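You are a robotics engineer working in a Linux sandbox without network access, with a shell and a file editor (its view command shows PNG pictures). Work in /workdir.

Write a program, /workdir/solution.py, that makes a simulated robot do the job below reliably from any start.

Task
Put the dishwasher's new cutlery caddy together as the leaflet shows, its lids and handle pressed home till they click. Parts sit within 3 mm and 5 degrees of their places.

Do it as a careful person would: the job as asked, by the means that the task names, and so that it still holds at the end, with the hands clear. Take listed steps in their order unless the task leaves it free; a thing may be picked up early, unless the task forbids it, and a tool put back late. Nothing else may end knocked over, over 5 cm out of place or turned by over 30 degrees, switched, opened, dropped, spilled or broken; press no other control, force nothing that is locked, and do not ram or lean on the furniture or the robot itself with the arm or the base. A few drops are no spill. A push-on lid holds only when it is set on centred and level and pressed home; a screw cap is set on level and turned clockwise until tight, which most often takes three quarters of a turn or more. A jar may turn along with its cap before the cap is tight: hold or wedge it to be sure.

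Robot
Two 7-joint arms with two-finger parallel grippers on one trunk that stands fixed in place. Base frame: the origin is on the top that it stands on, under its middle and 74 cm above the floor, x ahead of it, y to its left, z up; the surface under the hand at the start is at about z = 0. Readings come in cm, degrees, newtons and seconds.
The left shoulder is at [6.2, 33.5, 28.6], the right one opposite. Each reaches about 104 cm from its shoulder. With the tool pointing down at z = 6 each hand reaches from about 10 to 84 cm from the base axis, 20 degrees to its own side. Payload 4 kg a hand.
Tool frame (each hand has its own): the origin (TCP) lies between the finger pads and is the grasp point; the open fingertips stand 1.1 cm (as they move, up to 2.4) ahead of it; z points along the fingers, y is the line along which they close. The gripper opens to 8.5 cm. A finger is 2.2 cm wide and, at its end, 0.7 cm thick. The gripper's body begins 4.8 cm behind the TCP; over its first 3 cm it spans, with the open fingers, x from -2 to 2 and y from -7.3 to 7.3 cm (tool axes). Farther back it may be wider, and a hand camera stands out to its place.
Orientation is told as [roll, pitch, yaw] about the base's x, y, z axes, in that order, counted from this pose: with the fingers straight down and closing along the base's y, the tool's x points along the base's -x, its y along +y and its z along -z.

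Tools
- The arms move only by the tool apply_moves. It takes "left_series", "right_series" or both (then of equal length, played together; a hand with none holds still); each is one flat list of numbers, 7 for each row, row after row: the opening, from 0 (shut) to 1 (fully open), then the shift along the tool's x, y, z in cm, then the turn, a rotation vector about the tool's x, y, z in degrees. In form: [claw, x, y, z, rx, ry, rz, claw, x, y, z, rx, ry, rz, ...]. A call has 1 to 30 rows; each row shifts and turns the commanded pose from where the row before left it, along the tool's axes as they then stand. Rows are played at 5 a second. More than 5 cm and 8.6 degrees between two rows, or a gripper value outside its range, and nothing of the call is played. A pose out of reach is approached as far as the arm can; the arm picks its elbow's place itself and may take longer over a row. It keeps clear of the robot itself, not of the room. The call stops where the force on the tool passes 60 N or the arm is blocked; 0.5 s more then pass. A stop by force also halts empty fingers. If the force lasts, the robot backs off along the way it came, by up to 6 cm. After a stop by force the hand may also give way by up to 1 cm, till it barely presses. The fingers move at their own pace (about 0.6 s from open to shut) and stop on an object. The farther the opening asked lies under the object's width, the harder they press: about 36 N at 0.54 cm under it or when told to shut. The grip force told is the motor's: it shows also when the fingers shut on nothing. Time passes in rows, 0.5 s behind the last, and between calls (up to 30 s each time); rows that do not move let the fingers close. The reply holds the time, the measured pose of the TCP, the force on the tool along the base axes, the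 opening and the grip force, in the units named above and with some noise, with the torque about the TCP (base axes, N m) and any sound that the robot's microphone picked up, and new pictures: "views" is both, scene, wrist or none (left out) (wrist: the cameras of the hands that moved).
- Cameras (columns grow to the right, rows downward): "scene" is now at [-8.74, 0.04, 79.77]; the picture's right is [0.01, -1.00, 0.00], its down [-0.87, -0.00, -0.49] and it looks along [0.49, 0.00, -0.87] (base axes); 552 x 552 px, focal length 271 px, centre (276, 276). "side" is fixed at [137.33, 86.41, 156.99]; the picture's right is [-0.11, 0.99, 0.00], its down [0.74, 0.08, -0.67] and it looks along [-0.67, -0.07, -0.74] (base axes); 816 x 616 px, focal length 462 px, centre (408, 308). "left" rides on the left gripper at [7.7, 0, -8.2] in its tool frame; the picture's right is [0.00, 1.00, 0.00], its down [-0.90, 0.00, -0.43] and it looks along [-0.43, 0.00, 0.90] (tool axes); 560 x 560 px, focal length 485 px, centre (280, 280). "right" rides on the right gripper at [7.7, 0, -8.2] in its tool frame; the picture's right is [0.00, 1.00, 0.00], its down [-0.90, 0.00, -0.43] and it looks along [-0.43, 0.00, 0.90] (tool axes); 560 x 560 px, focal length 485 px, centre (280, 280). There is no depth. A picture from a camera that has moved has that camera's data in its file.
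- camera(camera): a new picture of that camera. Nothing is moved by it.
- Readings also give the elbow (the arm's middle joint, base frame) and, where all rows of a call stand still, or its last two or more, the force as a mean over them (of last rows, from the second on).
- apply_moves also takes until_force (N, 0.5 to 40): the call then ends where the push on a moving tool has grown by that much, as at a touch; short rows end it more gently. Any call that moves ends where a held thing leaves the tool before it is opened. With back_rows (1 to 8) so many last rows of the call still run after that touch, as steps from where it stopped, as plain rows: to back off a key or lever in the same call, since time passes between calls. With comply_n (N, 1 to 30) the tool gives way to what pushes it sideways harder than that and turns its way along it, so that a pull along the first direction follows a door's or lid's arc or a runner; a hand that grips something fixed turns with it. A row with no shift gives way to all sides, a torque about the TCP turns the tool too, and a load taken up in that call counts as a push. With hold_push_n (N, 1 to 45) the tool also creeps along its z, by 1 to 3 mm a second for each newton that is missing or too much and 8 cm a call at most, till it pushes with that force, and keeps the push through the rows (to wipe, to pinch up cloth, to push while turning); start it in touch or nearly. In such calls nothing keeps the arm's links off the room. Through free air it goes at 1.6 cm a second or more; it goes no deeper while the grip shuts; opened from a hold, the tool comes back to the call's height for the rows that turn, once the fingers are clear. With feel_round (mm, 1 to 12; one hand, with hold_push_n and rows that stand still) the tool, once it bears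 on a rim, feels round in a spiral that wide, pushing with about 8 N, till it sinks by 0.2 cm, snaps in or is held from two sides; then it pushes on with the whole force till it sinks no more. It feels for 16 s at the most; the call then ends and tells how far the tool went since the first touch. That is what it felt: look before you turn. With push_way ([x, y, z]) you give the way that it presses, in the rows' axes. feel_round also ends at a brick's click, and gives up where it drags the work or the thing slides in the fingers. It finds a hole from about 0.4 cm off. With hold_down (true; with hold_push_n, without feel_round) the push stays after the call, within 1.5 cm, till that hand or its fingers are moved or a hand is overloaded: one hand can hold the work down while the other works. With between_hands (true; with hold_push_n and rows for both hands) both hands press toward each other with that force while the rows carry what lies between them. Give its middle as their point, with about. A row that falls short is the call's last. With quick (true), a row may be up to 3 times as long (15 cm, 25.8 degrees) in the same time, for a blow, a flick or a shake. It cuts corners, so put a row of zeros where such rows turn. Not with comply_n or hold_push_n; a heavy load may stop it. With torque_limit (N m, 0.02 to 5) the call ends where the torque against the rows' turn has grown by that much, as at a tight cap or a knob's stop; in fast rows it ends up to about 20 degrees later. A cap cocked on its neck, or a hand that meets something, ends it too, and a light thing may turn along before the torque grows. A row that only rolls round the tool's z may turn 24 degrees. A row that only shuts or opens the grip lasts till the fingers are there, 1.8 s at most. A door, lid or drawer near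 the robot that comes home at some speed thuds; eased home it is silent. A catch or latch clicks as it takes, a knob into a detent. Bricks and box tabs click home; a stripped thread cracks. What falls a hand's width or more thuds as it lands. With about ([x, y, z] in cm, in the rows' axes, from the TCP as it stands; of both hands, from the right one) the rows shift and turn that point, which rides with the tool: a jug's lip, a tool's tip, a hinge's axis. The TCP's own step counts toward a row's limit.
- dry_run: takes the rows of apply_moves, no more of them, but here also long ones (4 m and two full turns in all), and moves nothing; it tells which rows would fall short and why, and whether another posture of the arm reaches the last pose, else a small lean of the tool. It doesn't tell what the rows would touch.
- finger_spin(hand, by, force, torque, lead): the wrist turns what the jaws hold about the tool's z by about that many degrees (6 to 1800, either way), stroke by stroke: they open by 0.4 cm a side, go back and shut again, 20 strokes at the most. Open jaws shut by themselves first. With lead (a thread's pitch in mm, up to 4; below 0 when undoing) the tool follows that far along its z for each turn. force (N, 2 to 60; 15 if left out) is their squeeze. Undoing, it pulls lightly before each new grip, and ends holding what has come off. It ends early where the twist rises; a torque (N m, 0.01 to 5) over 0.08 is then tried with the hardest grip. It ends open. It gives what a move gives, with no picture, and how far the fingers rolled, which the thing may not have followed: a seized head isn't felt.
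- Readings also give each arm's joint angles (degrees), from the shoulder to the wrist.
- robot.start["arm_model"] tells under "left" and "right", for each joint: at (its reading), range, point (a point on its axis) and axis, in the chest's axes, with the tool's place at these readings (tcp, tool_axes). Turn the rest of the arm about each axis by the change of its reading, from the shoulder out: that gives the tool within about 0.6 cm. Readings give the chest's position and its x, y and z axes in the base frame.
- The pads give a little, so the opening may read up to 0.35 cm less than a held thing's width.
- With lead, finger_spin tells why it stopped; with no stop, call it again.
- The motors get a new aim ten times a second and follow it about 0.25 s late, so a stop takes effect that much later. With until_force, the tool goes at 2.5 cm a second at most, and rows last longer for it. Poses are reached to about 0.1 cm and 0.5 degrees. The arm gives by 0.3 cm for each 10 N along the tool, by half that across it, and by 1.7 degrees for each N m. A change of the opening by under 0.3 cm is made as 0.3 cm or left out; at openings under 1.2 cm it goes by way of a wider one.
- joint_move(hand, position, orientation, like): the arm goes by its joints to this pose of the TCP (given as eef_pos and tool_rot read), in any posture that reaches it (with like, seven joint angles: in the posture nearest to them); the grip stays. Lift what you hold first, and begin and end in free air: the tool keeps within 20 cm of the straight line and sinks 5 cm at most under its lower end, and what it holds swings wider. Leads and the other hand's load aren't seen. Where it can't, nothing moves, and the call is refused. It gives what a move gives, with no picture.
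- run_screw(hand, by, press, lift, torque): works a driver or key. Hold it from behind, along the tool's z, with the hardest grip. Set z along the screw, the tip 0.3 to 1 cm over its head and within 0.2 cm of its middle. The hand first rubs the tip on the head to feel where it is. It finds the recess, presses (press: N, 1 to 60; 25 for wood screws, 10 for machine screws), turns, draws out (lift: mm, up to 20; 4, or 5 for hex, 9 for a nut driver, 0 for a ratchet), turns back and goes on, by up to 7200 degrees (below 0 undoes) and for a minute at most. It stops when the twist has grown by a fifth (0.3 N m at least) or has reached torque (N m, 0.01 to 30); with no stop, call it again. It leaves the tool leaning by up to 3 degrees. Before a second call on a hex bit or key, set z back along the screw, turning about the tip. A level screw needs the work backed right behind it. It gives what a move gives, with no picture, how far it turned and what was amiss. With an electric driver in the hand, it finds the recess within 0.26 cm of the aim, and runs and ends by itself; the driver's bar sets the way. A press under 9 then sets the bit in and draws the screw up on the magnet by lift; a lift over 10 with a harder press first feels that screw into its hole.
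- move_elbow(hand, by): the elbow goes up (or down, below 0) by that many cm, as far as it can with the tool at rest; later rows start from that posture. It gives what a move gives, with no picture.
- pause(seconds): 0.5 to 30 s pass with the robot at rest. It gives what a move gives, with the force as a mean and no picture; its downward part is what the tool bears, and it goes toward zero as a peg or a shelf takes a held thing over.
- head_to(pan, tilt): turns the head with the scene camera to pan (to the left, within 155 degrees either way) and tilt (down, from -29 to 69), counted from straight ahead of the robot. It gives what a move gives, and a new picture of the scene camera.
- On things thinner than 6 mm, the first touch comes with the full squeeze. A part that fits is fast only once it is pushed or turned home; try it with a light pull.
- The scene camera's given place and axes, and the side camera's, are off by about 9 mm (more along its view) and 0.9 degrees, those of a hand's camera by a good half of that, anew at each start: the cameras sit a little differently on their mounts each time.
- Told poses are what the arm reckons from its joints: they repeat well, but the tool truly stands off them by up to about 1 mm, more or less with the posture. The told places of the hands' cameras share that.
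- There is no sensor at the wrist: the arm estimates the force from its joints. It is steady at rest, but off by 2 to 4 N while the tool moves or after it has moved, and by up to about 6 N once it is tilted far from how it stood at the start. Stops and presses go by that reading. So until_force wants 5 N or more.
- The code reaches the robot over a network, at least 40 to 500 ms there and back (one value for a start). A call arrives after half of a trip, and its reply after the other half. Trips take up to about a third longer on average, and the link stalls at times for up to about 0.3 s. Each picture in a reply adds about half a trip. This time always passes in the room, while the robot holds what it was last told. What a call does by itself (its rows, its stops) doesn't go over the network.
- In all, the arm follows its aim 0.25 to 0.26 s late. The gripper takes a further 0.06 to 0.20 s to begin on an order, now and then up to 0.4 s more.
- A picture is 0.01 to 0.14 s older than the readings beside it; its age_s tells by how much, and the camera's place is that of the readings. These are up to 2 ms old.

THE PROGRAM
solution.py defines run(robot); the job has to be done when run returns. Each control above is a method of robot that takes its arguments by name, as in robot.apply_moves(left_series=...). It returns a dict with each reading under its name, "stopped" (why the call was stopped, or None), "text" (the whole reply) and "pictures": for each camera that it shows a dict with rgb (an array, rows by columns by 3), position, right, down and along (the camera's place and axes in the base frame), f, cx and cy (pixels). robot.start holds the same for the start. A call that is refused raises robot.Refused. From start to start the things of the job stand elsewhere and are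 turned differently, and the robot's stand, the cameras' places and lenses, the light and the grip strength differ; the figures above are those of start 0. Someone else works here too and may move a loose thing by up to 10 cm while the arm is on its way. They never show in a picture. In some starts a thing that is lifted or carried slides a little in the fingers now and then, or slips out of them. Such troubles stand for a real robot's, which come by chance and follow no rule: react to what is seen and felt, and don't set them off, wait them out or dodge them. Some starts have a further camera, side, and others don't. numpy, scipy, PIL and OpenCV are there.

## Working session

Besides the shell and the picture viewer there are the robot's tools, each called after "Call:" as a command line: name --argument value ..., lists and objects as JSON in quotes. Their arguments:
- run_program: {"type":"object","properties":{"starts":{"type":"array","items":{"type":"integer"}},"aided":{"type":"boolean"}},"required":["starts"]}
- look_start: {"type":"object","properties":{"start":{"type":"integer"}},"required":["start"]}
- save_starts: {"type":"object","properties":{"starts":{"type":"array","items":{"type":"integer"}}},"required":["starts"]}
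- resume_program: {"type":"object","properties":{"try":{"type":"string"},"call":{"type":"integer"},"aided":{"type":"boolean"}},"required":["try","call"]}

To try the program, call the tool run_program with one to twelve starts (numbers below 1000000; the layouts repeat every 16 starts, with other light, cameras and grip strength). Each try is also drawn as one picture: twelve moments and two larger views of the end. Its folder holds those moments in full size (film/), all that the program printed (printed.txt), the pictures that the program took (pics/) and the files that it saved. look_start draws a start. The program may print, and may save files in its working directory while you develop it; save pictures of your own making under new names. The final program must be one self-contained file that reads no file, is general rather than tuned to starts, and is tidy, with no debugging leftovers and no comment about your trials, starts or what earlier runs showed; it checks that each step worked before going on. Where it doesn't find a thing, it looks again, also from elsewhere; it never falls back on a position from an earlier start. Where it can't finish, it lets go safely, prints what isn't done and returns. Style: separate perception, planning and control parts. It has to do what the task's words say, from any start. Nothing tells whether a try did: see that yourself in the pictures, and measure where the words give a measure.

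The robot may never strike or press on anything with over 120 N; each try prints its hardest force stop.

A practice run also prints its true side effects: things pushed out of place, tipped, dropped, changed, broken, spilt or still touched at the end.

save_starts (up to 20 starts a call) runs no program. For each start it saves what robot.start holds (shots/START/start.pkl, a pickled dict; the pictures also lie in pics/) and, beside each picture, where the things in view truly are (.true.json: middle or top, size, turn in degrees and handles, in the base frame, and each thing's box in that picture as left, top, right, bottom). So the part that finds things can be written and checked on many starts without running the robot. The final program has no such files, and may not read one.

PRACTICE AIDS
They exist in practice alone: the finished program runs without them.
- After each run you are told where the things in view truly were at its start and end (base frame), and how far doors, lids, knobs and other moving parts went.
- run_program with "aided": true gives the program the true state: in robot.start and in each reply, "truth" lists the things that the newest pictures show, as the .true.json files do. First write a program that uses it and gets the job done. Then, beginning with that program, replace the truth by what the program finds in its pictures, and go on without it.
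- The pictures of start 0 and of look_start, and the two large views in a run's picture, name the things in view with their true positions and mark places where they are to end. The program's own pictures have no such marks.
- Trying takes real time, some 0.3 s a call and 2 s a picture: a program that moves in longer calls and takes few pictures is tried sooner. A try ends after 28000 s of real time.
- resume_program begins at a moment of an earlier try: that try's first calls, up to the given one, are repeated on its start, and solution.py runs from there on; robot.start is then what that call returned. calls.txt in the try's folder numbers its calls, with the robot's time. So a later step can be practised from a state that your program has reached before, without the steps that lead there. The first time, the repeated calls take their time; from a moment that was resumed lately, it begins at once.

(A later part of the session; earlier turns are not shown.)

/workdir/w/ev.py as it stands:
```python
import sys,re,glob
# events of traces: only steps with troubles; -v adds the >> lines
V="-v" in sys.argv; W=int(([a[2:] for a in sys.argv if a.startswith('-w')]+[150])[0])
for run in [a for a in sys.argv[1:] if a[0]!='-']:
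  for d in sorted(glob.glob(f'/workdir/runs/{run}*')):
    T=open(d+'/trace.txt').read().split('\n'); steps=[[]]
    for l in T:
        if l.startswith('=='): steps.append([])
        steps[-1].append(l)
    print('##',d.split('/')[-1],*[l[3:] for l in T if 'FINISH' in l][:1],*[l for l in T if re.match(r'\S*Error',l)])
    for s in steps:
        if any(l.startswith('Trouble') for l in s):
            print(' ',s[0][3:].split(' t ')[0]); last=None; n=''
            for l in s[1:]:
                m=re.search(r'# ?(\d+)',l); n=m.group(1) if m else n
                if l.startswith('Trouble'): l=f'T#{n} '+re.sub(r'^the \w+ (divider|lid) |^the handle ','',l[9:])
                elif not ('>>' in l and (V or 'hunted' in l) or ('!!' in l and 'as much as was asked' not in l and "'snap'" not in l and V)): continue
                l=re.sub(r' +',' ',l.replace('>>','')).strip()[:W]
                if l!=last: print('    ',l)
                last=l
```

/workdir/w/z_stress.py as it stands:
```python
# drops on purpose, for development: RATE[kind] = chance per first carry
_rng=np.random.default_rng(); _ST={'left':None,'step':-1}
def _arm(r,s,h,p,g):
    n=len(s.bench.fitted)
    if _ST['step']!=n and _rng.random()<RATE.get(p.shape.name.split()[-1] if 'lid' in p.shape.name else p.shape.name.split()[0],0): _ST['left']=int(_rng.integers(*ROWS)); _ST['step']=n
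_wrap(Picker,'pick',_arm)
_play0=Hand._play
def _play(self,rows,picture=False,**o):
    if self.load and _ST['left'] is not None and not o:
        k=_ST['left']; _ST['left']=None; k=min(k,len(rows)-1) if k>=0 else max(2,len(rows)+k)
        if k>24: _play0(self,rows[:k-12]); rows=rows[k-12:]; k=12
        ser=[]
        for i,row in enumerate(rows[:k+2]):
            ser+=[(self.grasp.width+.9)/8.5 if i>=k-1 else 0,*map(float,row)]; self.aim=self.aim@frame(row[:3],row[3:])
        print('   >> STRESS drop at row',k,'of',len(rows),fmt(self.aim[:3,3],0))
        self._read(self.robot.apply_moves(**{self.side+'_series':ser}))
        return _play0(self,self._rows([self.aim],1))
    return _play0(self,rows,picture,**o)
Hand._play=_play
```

```bash
cd /workdir; ls; ls w | head -100; cat build.sh; cat w/stress.sh
```

```text
__pycache__
build.sh
pics
runs
shots
solution.py
src
start0
w
a.png
all.py
b.png
b1.png
cases.py
crop.py
dev.py
e.py
e1.py
ev.py
final_v1.py
fit0.py
l1.py
lib0.py
lib1.py
logm.py
m1.py
m2.py
m3.py
mkx.sh
mont.py
mounts1.pkl
pv.py
rect.py
rs.py
rs.sh
seg.sh
src_ctx3
src_ctx4
src_ctx5
src_ctx6
src_ctx7
src_ctx8
st.py
stereo.py
stress.sh
sub.py
sum.py
t1.py
t10.py
t11.py
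t12.py
t13.py
t14.py
t15.py
t16.py
t17.py
t18.py
t19.py
t2.py
t20.py
t21.py
t22.py
t3.py
t4.py
t5.py
t6.py
t7.py
t8.pkl
t8.py
t9.py
tr.sh
unused.py
x_a.py
x_b.py
x_c.py
x_r.py
x_tmp.py
z_dev.py
z_stress.py
z_trace.py
#!/bin/sh
# build.sh final | dev | exp FILE
cd /workdir
case $1 in
 final) cat src/*.py > solution.py;;
 dev) cat src/*.py w/z_dev.py w/z_trace.py > solution.py;;
 exp) cat src/*.py w/z_dev.py $2 > solution.py;;
esac
python3 -m py_compile solution.py && wc -l solution.py
#!/bin/sh
# stress.sh 'dict(cross=.5,...)' '(0,12)'
cd /workdir; (cat w/z_trace.py; echo "RATE=$1; ROWS=${2:-(0,12)}"; cat w/z_stress.py) > w/x_tmp.py; ./build.sh exp w/x_tmp.py
```

```bash
cd /workdir; export OMP_NUM_THREADS=1; ./build.sh final; cmp solution.py w/final_v1.py && echo same; python3 w/ev.py 041
```

```text
2181 solution.py
same
## 041_start1 FINISH 11 of 11
  blue lid [2.90 -2.95 0.30] # 137
     T#149 slipped out of the fingers
     hunted # 179 fallen mid[39.10 -0.83 11.47] h0 t1 | true [39.1, -0.8, 11.4] yaw -90.0 tilt 0
  blue lid [-2.90 -2.95 0.30] # 234
     T#246 slipped out of the fingers
     hunted # 274 fallen mid[33.13 1.53 11.24] h3 t8 | true [33.1, 1.6, 11.2] yaw 93.0 tilt 8
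  orange lid [-2.90 8.85 0.30] # 349
     T#357 slipped out of the fingers
     hunted # 368 upright mid[22.30 1.62 1.85] h17 t1 | true [22.3, 1.7, 2.0] yaw 107.0 tilt 0
     T#372 has moved
     hunted # 380 upright mid[23.62 -7.55 1.82] h22 t1 | true [23.5, -7.5, 2.0] yaw 112.0 tilt 0
  handle [0.00 0.00 7.70] # 400
     T#413 slipped out of the fingers
     hunted # 423 upright mid[43.68 -14.59 5.86] h-89 t0 | true [43.7, -14.6, 5.9] yaw -89.0 tilt 0
## 041_start10
  blue lid [2.90 2.95 0.30] # 161
     T#168 slipped out of the fingers
     hunted # 198 fallen mid[48.45 6.92 1.14] h-177 t169 | true [48.4, 7.0, 1.2] yaw 4.0 tilt 168
  blue lid [-2.90 -2.95 0.30] # 221
     T#231 slipped out of the fingers
     hunted # 261 fallen mid[33.82 -3.02 11.67] h9 t6 | true [33.8, -2.9, 11.5] yaw -81.0 tilt 6
  blue lid [-2.90 2.95 0.30] # 291
     T#302 lies otherwise than it seemed
     T#328 is not in the fingers
     hunted # 334 upright mid[48.30 7.12 1.95] h-87 t17 | true [48.4, 7.1, 1.2] yaw 3.0 tilt 168
     T#339 is not where it was
     hunted # 350 upright mid[48.46 7.16 1.16] h-87 t11 | true [48.4, 7.1, 1.2] yaw 3.0 tilt 168
     T#359 is not in the fingers
     T#520 was not found
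## 041_start2 FINISH 11 of 11
  cross divider [0.00 0.00 -0.05] # 78
     T#85 slipped out of the fingers
     hunted # 117 fallen mid[31.48 -17.49 2.36] h-2 t109 | true [31.5, -17.4, 2.4] yaw 88.0 tilt 109
  blue lid [-2.90 -2.95 0.30] # 267
     T#275 slipped out of the fingers
     hunted # 301 fallen mid[40.35 26.03 1.81] h-36 t152 | true [40.4, 26.1, 1.9] yaw 54.0 tilt 152
  orange lid [-2.90 8.85 0.30] # 431
     T#439 slipped out of the fingers
     hunted # 445 upright mid[16.70 -6.86 1.42] h45 t8 | true [16.7, -6.8, 1.6] yaw 134.0 tilt 8
     T#459 slipped out of the fingers
     hunted # 470 upright mid[25.22 6.34 1.85] h16 t0 | true [25.2, 6.4, 2.0] yaw 106.0 tilt 0
  handle [0.00 0.00 7.70] # 493
     T#503 slipped out of the fingers
     hunted # 530 fallen mid[35.15 0.03 6.75] h-99 t0 | true [35.2, 0.1, 6.9] yaw -99.0 tilt 0
## 041_start4
  blue lid [2.90 -2.95 0.30] # 165
     T#175 slipped out of the fingers
     hunted # 181 upright mid[35.81 23.88 2.03] h0 t3 | true [35.9, 24.0, 2.0] yaw -90.0 tilt 0
     T#185 has moved
     hunted # 191 upright mid[30.09 21.65 1.96] h-2 t1 | true [30.2, 21.8, 2.0] yaw -92.0 tilt 0
     T#199 slipped out of the fingers
     hunted # 226 fallen mid[31.39 15.95 2.09] h-18 t0 | true [31.5, 16.0, 2.0] yaw -108.0 tilt 0
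  blue lid [2.90 2.95 0.30] # 247
     T#255 slipped out of the fingers
     hunted # 283 fallen mid[33.90 3.44 11.34] h-0 t6 | true [34.0, 3.5, 11.2] yaw -90.0 tilt 6
  orange lid [2.90 -8.85 0.30] # 367
     T#374 slipped out of the fingers
     T#616 was not found
## 041_start5
  cross divider [0.00 5.90 -0.05] # 100
     T#107 slipped out of the fingers
     hunted # 138 fallen mid[36.20 12.34 12.63] h-6 t27 | true [36.2, 12.2, 12.6] yaw -96.0 tilt 27
  blue lid [-2.90 2.95 0.30] # 275
     T#283 slipped out of the fingers
     T#524 was not found
## 041_start6 FINISH 11 of 11
  blue lid [2.90 -2.95 0.30] # 137
     T#147 slipped out of the fingers
     hunted # 176 fallen mid[38.84 -2.97 11.49] h146 t0 | true [38.9, -3.0, 11.4] yaw -124.0 tilt 0
  blue lid [2.90 2.95 0.30] # 205
     T#216 slipped out of the fingers
     hunted # 224 upright mid[41.74 12.64 1.80] h-7 t1 | true [41.8, 12.6, 2.0] yaw 83.0 tilt 0
  blue lid [-2.90 -2.95 0.30] # 243
     T#248 has moved
     hunted # 256 upright mid[33.72 34.77 0.99] h-7 t0 | true [33.8, 34.7, 1.2] yaw 83.0 tilt 0
     T#265 slipped out of the fingers
     hunted # 295 fallen mid[33.27 -11.21 11.48] h89 t0 | true [33.3, -11.2, 11.4] yaw -1.0 tilt 0
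## 041_start7 FINISH 11 of 11
  blue lid [2.90 -2.95 0.30] # 150
     T#163 slipped out of the fingers
     hunted # 189 fallen mid[40.35 4.06 11.53] h0 t1 | true [40.4, 4.1, 11.4] yaw -90.0 tilt 0
  blue lid [2.90 2.95 0.30] # 219
     T#223 has moved
     hunted # 229 upright mid[24.30 35.67 1.92] h7 t0 | true [24.3, 35.6, 2.0] yaw -83.0 tilt 0
  orange lid [2.90 -8.85 0.30] # 286
     T#297 slipped out of the fingers
     hunted # 323 fallen mid[37.52 -3.55 11.76] h14 t3 | true [37.5, -3.6, 11.6] yaw 104.0 tilt 3
  orange lid [-2.90 8.85 0.30] # 355
     T#367 slipped out of the fingers
     hunted # 375 upright mid[16.82 14.68 1.39] h-47 t7 | true [16.9, 14.6, 1.7] yaw -136.0 tilt 8
## 041_start9 FINISH 11 of 11
  blue lid [2.90 2.95 0.30] # 167
     T#174 slipped out of the fingers
     hunted # 200 fallen mid[34.58 16.04 1.93] h-31 t0 | true [34.6, 16.1, 2.0] yaw -121.0 tilt 0
  blue lid [-2.90 -2.95 0.30] # 230
     T#263 has moved
     hunted # 269 upright mid[39.44 27.48 1.88] h-88 t0 | true [39.4, 27.5, 2.0] yaw -178.0 tilt 0
  orange lid [-2.90 8.85 0.30] # 330
     T#346 slipped out of the fingers
     hunted # 372 fallen mid[26.21 4.63 1.85] h-86 t153 | true [26.2, 4.7, 1.9] yaw 93.0 tilt 152
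     T#387 lies otherwise than it seemed
     T#454 the caddy has moved
  handle [0.00 0.00 7.70] # 485
     T#493 slipped out of the fingers
     hunted # 525 fallen mid[37.83 -2.91 8.23] h-89 t0 | true [37.8, -2.9, 8.3] yaw -90.0 tilt 0
```

```bash
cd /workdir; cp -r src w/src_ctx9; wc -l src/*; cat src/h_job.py
```

```text
   165 src/a_geometry.py
   272 src/b_models.py
   405 src/c_perception.py
   148 src/d_grasps.py
   369 src/e_planning.py
   251 src/f_control.py
   190 src/g_scout.py
   381 src/h_job.py
  2181 total


# ----------------------------------------------------------------------------------------------
# Control: taking parts up
# ----------------------------------------------------------------------------------------------

class Picker:
    """Takes a part up, however it lies, and gets it into a grasp with which it can be set in."""

    def __init__(self, scout):
        self.scout, self.arms, self.bench = scout, scout.arms, scout.bench
        self.failures = []      # tool poses at which a grasp came to nothing

    def fetch(self, shape, seat):
        """Takes up a part of one kind: one that is in the way on the caddy, or else the nearest that stands."""
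        parts = sorted((part for part in self.bench.loose if part.shape is shape),
                       key=lambda part: (not part.upright, distance(part.pose, seat)))
        for part in list(filter(self.bench.on_caddy, parts)) or parts:
            options = grasp_options(self.arms.hands, self.bench, part, seat, self.failures)
            for hand, grasp in itertools.islice(options, 10):
                self.arms.use(hand)
                with contextlib.suppress(Unreachable):
                    return (self.pick if part.upright and grasp.final else self.catch)(hand, part, grasp)
        raise Unreachable(f"no {shape.name} is in reach")

    def pick(self, hand, part, grasp):
        shape, look, tool = part.shape, LOOKS[part.shape], part.stance() @ grasp.pose
        overs = [aimed_at(frame(turn=(0, 0, turn)) @ tool, part.pose[:3, 3], look.range_) for turn in look.turns]
        hand.claw = 8.5
        view = self.arms.travel(hand, [min(overs, key=lambda pose: strain(hand.shoulder, pose))], look=True,
                                onward=[shifted(tool, z=z) for z in (5, 0, 12)])
        sighting = refine(shape, view, part.pose, self.bench.boxes(without=part))
        pose = turned_like(sighting.pose, part.pose)
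        if sighting.support < look.support - DOUBT or angle_between(pose, part.pose) > 20:
            raise Astray(part, "is not where it was")
        part.pose = pose
        self.take(hand, part, grasp, [view])
        hand.lift(4)
        return hand

    def catch(self, hand, part, grasp):
        """Takes up a part that has fallen or that stands in a tight spot."""
        hand.claw = grasp.opening
        if not self.arms.way(hand, part.pose @ grasp.approach[-1], [part.pose @ grasp.entry]):
            raise Unreachable(f"the {part.shape.name} cannot be reached that way")
        part.upright = False
        views = self.size_up(hand, part, grasp)
        if not views:
            raise Trouble(f"the {part.shape.name} lies otherwise than it seemed")
        self.take(hand, part, grasp, views)
        boxes = hand_boxes(hand.opening) + part.moved(inverse(hand.pose)).boxes()
        if hand.push(5 * way_out(hand.pose, boxes, self.bench.obstacles()), force=20):
            self.failures.append(part.pose @ grasp.entry)
            hand.release()
            hand.back_off(8)
            raise Astray(part, "is caught on something")
        return hand

    def size_up(self, hand, part, grasp):
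        """Measures a part from aside and, if the grasp still suits, brings the hand in line and returns some views."""
        expected = part.pose
        views = self.scout.study(hand, part, (part.pose @ grasp.approach[3] @ CAMERA_IN_TOOL)[:3, 3])
        giver = self.arms.holder()
        if giver:
            giver.hold(part.shape, inverse(giver.pose) @ part.pose, giver.grasp)
        unchanged = distance(part.pose, expected) < 0.6 and angle_between(part.pose, expected) < 8
        if not (leaves_room(giver.grasp, grasp, margin=0.4) if giver else unchanged):
            return None
        hand.claw = grasp.opening
        self.arms.travel(hand, [part.pose @ grasp.approach[-1]], onward=[part.pose @ grasp.entry])
        return views[:2]

    def take(self, hand, part, grasp, earlier):
        """Measures a part again from close by, puts the fingers round it and shuts them."""
        shape, screens = part.shape, self.scout.screens(hand, part)
        model, spread = (shape, shape.spread) if part.upright else (FALLEN[shape].model, (0.5, 0.5, 0.5, 3, 3, 3))
        way = -UP if part.upright else (part.pose @ grasp.entry)[:3, 2]

        def short_of(gap):
            return shifted(part.stance() @ grasp.entry, *(-gap * way))

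        hand.claw = grasp.opening
        start = max(grasp.depth + 2.5, (short_of(0) - hand.aim)[:3, 3] @ way - 8)
        view = hand.move([short_of(start), short_of(grasp.depth + 2.5)], look=True)
        part.pose = fit_pose(model, [*earlier, view], part.pose, spread, screens, reach=4 if part.upright else 8).pose
        try:
            if fit_pose(model, [view], part.pose, [0.03] * 6, screens, reach=3).support < 0.4:
                raise Astray(part, "has moved")
            hand.move([short_of(grasp.depth + 1)])
            self.close_on(hand, part, grasp, short_of(0), way)
        except Astray:
            self.failures.append(short_of(0))
            hand.set_opening(grasp.opening)
            hand.move([short_of(11)], step=1.5)
            raise
        self.bench.forget(part)
        grip = jaws_aligned(inverse(hand.pose) @ part.stance()) if grasp.final else inverse(grasp.pose)
        hand.hold(shape, grip, grasp)

    def close_on(self, hand, part, grasp, tool, way):
        """The last stretch. Round a flat thing the fingers feel for what it lies on."""
        if not grasp.final:
            hand.centre(shifted(tool, *(-(grasp.depth + 1) * way)), (0, 0, FINGER_REACH))
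        if hand.push((grasp.depth + 1 + 0.4 * grasp.flat) * way, force=6 if grasp.flat else 8):
            if (tool - hand.pose)[:3, 3] @ way > (0.35 if grasp.final else 0.15 + 0.35 * grasp.depth):
                raise Astray(part, "cannot be got at that way")
            hand.back_off(0.2 if grasp.final else 0.05)
        if part.upright:
            hand.centre(tool, (0, 0, FINGER_REACH))
        if grasp.final:
            hand.set_opening(0)
        else:
            hand.shut_in_place(grasp.width)
        leeway = 0.2 + 0.05 * grasp.width
        surplus = grasp.opening if grasp.skew else leeway + 0.2 * (not part.upright)
        if not -leeway < hand.opening - grasp.width < surplus:
            raise Astray(part, "is not in the fingers")

    def hand_over(self, giver, seat):
        """Passes the held part to the other hand, and returns that one."""
        taker = self.arms.other(giver)
        for _ in range(6):
            self.arms.use(giver)
            for tool, grasp in itertools.islice(handovers(giver, taker, self.bench, seat, self.failures), 1):
                try:
                    self.arms.travel(giver, [tool])
                    part = giver.load.moved(giver.pose)
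                    views = self.size_up(taker, part, grasp)
                except (Unreachable, Astray):
                    if not giver.load:
                        raise
                    self.failures.append(tool @ giver.load.pose @ grasp.entry)
                    continue
                if views:
                    self.take(taker, part, grasp, views)
                    giver.release()
                    giver.back_off(14)
                    return taker
        raise Unreachable(f"the {giver.load.shape.name} cannot be passed to the other hand")

    def check_grip(self, hand):
        """Has the other hand measure how the part sits in the fingers."""
        self.arms.use(self.arms.other(hand))
        part = hand.load.moved(hand.pose)
        self.scout.study(self.arms.other(hand), part, hand.pose[:3, 3] + 30 * UP)
        held = inverse(part.pose) @ hand.pose
        for grasp in sorted(FINAL_GRASPS[part.shape], key=lambda grasp: distance(held, grasp.pose)):
            if distance(held, grasp.pose) < 0.3 + grasp.depth / 2 and angle_between(held, grasp.pose) < 10:
                return hand.hold(part.shape, jaws_aligned(inverse(held)), grasp)
        hand.hold(part.shape, inverse(held), replace(hand.grasp, final=False))

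    def put_down(self, hand):
        """Lays the held part on free table."""
        self.arms.use(hand)
        self.arms.travel(hand, resting_places(hand, self.bench))
        hand.lower(5)
        part = hand.load.moved(hand.pose)
        hand.relax()
        hand.release()
        self.bench.note(replace(part, upright=sets_down(part.shape, hand.grasp)))
        hand.lift(15)

    def ready(self, shape, seat):
        """Gets a part of one kind into a grasp with which it can be set in, and returns the hand."""
        hand = self.arms.holder() or self.fetch(shape, seat)
        for _ in range(4):
            if hand.grasp.final:
                return hand
            if sets_down(shape, hand.grasp):
                self.put_down(hand)
                hand = self.fetch(shape, seat)
            else:
                hand = self.hand_over(hand, seat)
        raise Trouble(f"the {shape.name} is still held awkwardly")


# ----------------------------------------------------------------------------------------------
# Control: setting parts in
# ----------------------------------------------------------------------------------------------

class Fitter:
    """Brings a held part into its seat by sight and touch."""

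    def __init__(self, scout):
        self.scout, self.arms, self.bench = scout, scout.arms, scout.bench

    def hover(self, hand, seat):
        """Carries the held part over its seat and measures both there. Returns the tool's pose for the seat."""
        shape = hand.load.shape
        target, _ = placing(hand.shoulder, self.bench.shell.pose @ seat, hand.load.pose)
        way_round = inverse(self.bench.shell.pose) @ target
        over = shifted(target, z=shape.height - seat[2, 3] + 3.0)
        self.arms.use(hand)
        view = self.arms.travel(hand, [over @ hand.grasp.pose], look=True)
        if shape in LIDS:
            sighting = held_lid(shape, view, hand.pose @ hand.load.pose, closing_axis(hand.load.pose), hand.opening)
            if sighting.support > 0.45:
                hand.hold(shape, inverse(hand.pose) @ sighting.pose, hand.grasp)
        held = [box.grown(0.15) for box in hand.load.moved(hand.pose).boxes()]
        spread = (0.1, 0.1, 0.05, 0.05, 0.05, 0.3)
        shell = fit_nearby(self.scout.caddy_shape(), view, self.bench.shell.pose, spread, held)
        if shell.support < 0.5:
            raise Trouble("the caddy has moved")
        self.bench.note_shell(shell.pose)
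        return self.bench.shell.pose @ way_round @ hand.grasp.pose

    def come_down(self, hand, goal, gap):
        """Brings the held part's foot to a small gap over the rim, straight above its seat."""
        foot = place(hand.load.pose, (0, 0, -hand.load.shape.height))
        hand.move([at_height(goal, hand.aim[2, 3])], step=1.0, rest=False)
        if not hand.lower(place(hand.pose, foot)[2] - self.bench.shell.pose[2, 3] - gap):
            hand.centre(goal, foot)

    def feel_in(self, hand, floor, past, pattern, step=0.5):
        """Lowers the tool toward one height, tapping round for the way in, and tells whether it got past another."""
        middle, axes = hand.aim, level(hand.aim @ hand.load.pose)[:3, :2]
        for offset in pattern:
            if offset.any():
                over = shifted(hand.aim, z=0.25)
                hand.move([over, over, at_height(shifted(middle, *axes @ offset), over[2, 3])])
            hand.lower(hand.aim[2, 3] - floor, step=step)
            if hand.pose[2, 3] < past:
                return True
        return False

    def enter(self, hand, seat, taps):
        """Gets the held part as far into its seat as it goes without force, with so many taps at most, if it can."""
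        shape, goal = hand.load.shape, self.hover(hand, seat)
        home = goal[2, 3]
        self.come_down(hand, goal, 0.3 if shape in LIDS else 1.6)
        if shape in LIDS:
            return self.feel_in(hand, home - 0.6, home + 0.33, tap_pattern(0.11, 3, 3)[:taps], step=0.2)
        if shape is HANDLE:
            return self.feel_in(hand, home - 1, home + 1.7, tap_pattern(0.17, 3, 1)[:taps], step=0.3)
        floor = home - 0.4 if shape is LONG_DIVIDER else home + hand.grasp.depth + 0.4
        past = floor + (2 if shape is LONG_DIVIDER else 0.5)
        return (self.feel_in(hand, floor, home + DIVIDER_HEIGHT - 1.5, tap_pattern(0.13, 3, 1)[:taps])
                and (hand.pose[2, 3] < past or self.feel_in(hand, floor, past, tap_pattern(0.07, 2, 2)[:2 * taps])))

    def set_in(self, hand, seat):
        """Sets the held part in, looking at it anew if that takes more than a few taps, and lets go."""
        shape, clicks = hand.load.shape, hand.clicks
        for taps in (3 if shape in LIDS else 7, 30):
            if self.enter(hand, seat, taps):
                break
            hand.lift(shape.height + 1)
        else:
            raise Trouble(f"the {shape.name} does not go in")
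        if shape not in SLOTS:
            self.press_home(hand, clicks)
        hand.relax()
        hand.release()
        hand.lift(5)

    def press_home(self, hand, clicks):
        for force in (25, 40):
            if hand.clicks == clicks:
                hand.lower(4, force, step=0.15)
        if hand.clicks == clicks:
            hand.bear_down(45)
        if hand.clicks == clicks:
            raise Trouble(f"the {hand.load.shape.name} did not click")

    def tamp(self, hand):
        """Pushes a divider down with the fingertips, and tells whether they then feel it level with the rim."""
        rim = self.bench.shell.pose[2, 3]
        hand.set_opening(0)
        for force in (6, 12, 20):
            hand.lower(hand.aim[2, 3] - rim, force)
            over_rim = corners_of([box.moved(hand.pose) for box in finger_boxes(0)])[:, 2].min() - rim
            if over_rim < 0.35:
                break
        hand.lift(6)
        return -0.8 < over_rim < 0.35


# ----------------------------------------------------------------------------------------------
# The job
# ----------------------------------------------------------------------------------------------

class Assembly:
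    ATTEMPTS = 12

    def __init__(self, robot):
        self.arms = Arms(robot)
        self.bench = self.arms.bench
        self.scout = Scout(self.arms)
        self.picker, self.fitter = Picker(self.scout), Fitter(self.scout)
        self.troubles = (Trouble, robot.Refused)
        self.astray = None      # the part that has to be found again
        self.home = False       # whether the step's part was heard or felt to go home

    def prepare(self):
        self.scout.find_shell(ROUGH_SHELL, ROUGH_RISES)
        for hand in self.arms.hands:
            self.scout.calibrate(hand)
        self.scout.survey()

    def work(self, shape, seat):
        """Fetches the step's part, unless it is in hand, sets it in and checks it."""
        if not (self.arms.holder() or any(part.shape is shape for part in self.bench.loose)):
            self.scout.hunt(Part(shape, self.bench.shell.pose @ seat))
        hand = self.picker.ready(shape, self.bench.shell.pose @ seat)
        self.fitter.set_in(hand, seat)
        self.home = shape not in SLOTS or self.fitter.tamp(hand)
        self.astray = Part(shape, self.bench.shell.pose @ seat, upright=False)
        if not (self.home and self.scout.seated(self.scout.view_caddy(hand), shape, seat)):
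            raise Astray(self.astray, "does not seem to sit in its place")

    def review(self, shape, seat):
        """Takes the hands clear and finds out how things stand. Tells whether the step is done after all."""
        self.clear()
        holder = self.arms.holder()
        hand = self.scout.hand_for(self.arms.out[0].shoulder if self.arms.out else (0, 0))
        view = self.scout.view_caddy(hand)
        if holder:
            if holder.grasp.final:
                self.picker.check_grip(holder)
            return False
        if not self.astray:
            return False
        self.bench.forget(self.astray)
        expected = self.bench.shell.pose @ seat
        if self.scout.seated(view, shape, seat):
            part = Part(shape, expected, upright=False)
            self.bench.note(part)
        else:
            part = self.scout.hunt(self.astray)
        self.astray = None
        if distance(part.pose, expected) > 0.4 or angle_between(turned_like(part.pose, expected), expected) > 5:
            return False
        if shape in SLOTS:
            self.arms.use(hand)
            tips = [shifted(expected @ grasp.pose, z=grasp.depth + 3) for grasp in FINAL_GRASPS[shape]]
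            self.arms.travel(hand, sorted(tips[:2], key=lambda tool: strain(hand.shoulder, tool)))
            self.home = self.fitter.tamp(hand)
        if self.home:
            self.bench.forget(part)
        return self.home

    def clear(self):
        for hand in self.arms.out:
            hand.lift(max(0.0, 26 - hand.pose[2, 3]))
            self.arms.untwist(hand, 60 if hand.load else 35)

    def persist(self, first, again):
        """Does something, and after each trouble takes it up again."""
        for attempt in range(self.ATTEMPTS):
            try:
                return again() if attempt else first()
            except self.troubles as trouble:
                print("Trouble:", trouble)
                if isinstance(trouble, Astray):
                    self.astray = trouble.part
        raise Trouble("it did not work after several attempts")

    def step(self, shape, seat):
        self.astray, self.home, self.picker.failures = None, False, []
        self.persist(lambda: self.work(shape, seat), lambda: self.review(shape, seat) or self.work(shape, seat))
        self.bench.fitted.append(Part(shape, seat))

    def finish(self):
        """Puts down what is still in hand and parks both arms."""
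        self.clear()
        if self.arms.holder():
            self.picker.put_down(self.arms.holder())
        self.arms.use(None)

    def run(self):
        try:
            self.persist(self.prepare, lambda: self.clear() or self.prepare())
            for shape, seat in STEPS:
                self.step(shape, seat)
        except Trouble:
            print("Not fitted:", ", ".join(shape.name for shape, _ in STEPS[len(self.bench.fitted):]))
        with contextlib.suppress(Trouble):
            self.persist(self.finish, self.finish)


def run(robot):
    Assembly(robot).run()
```

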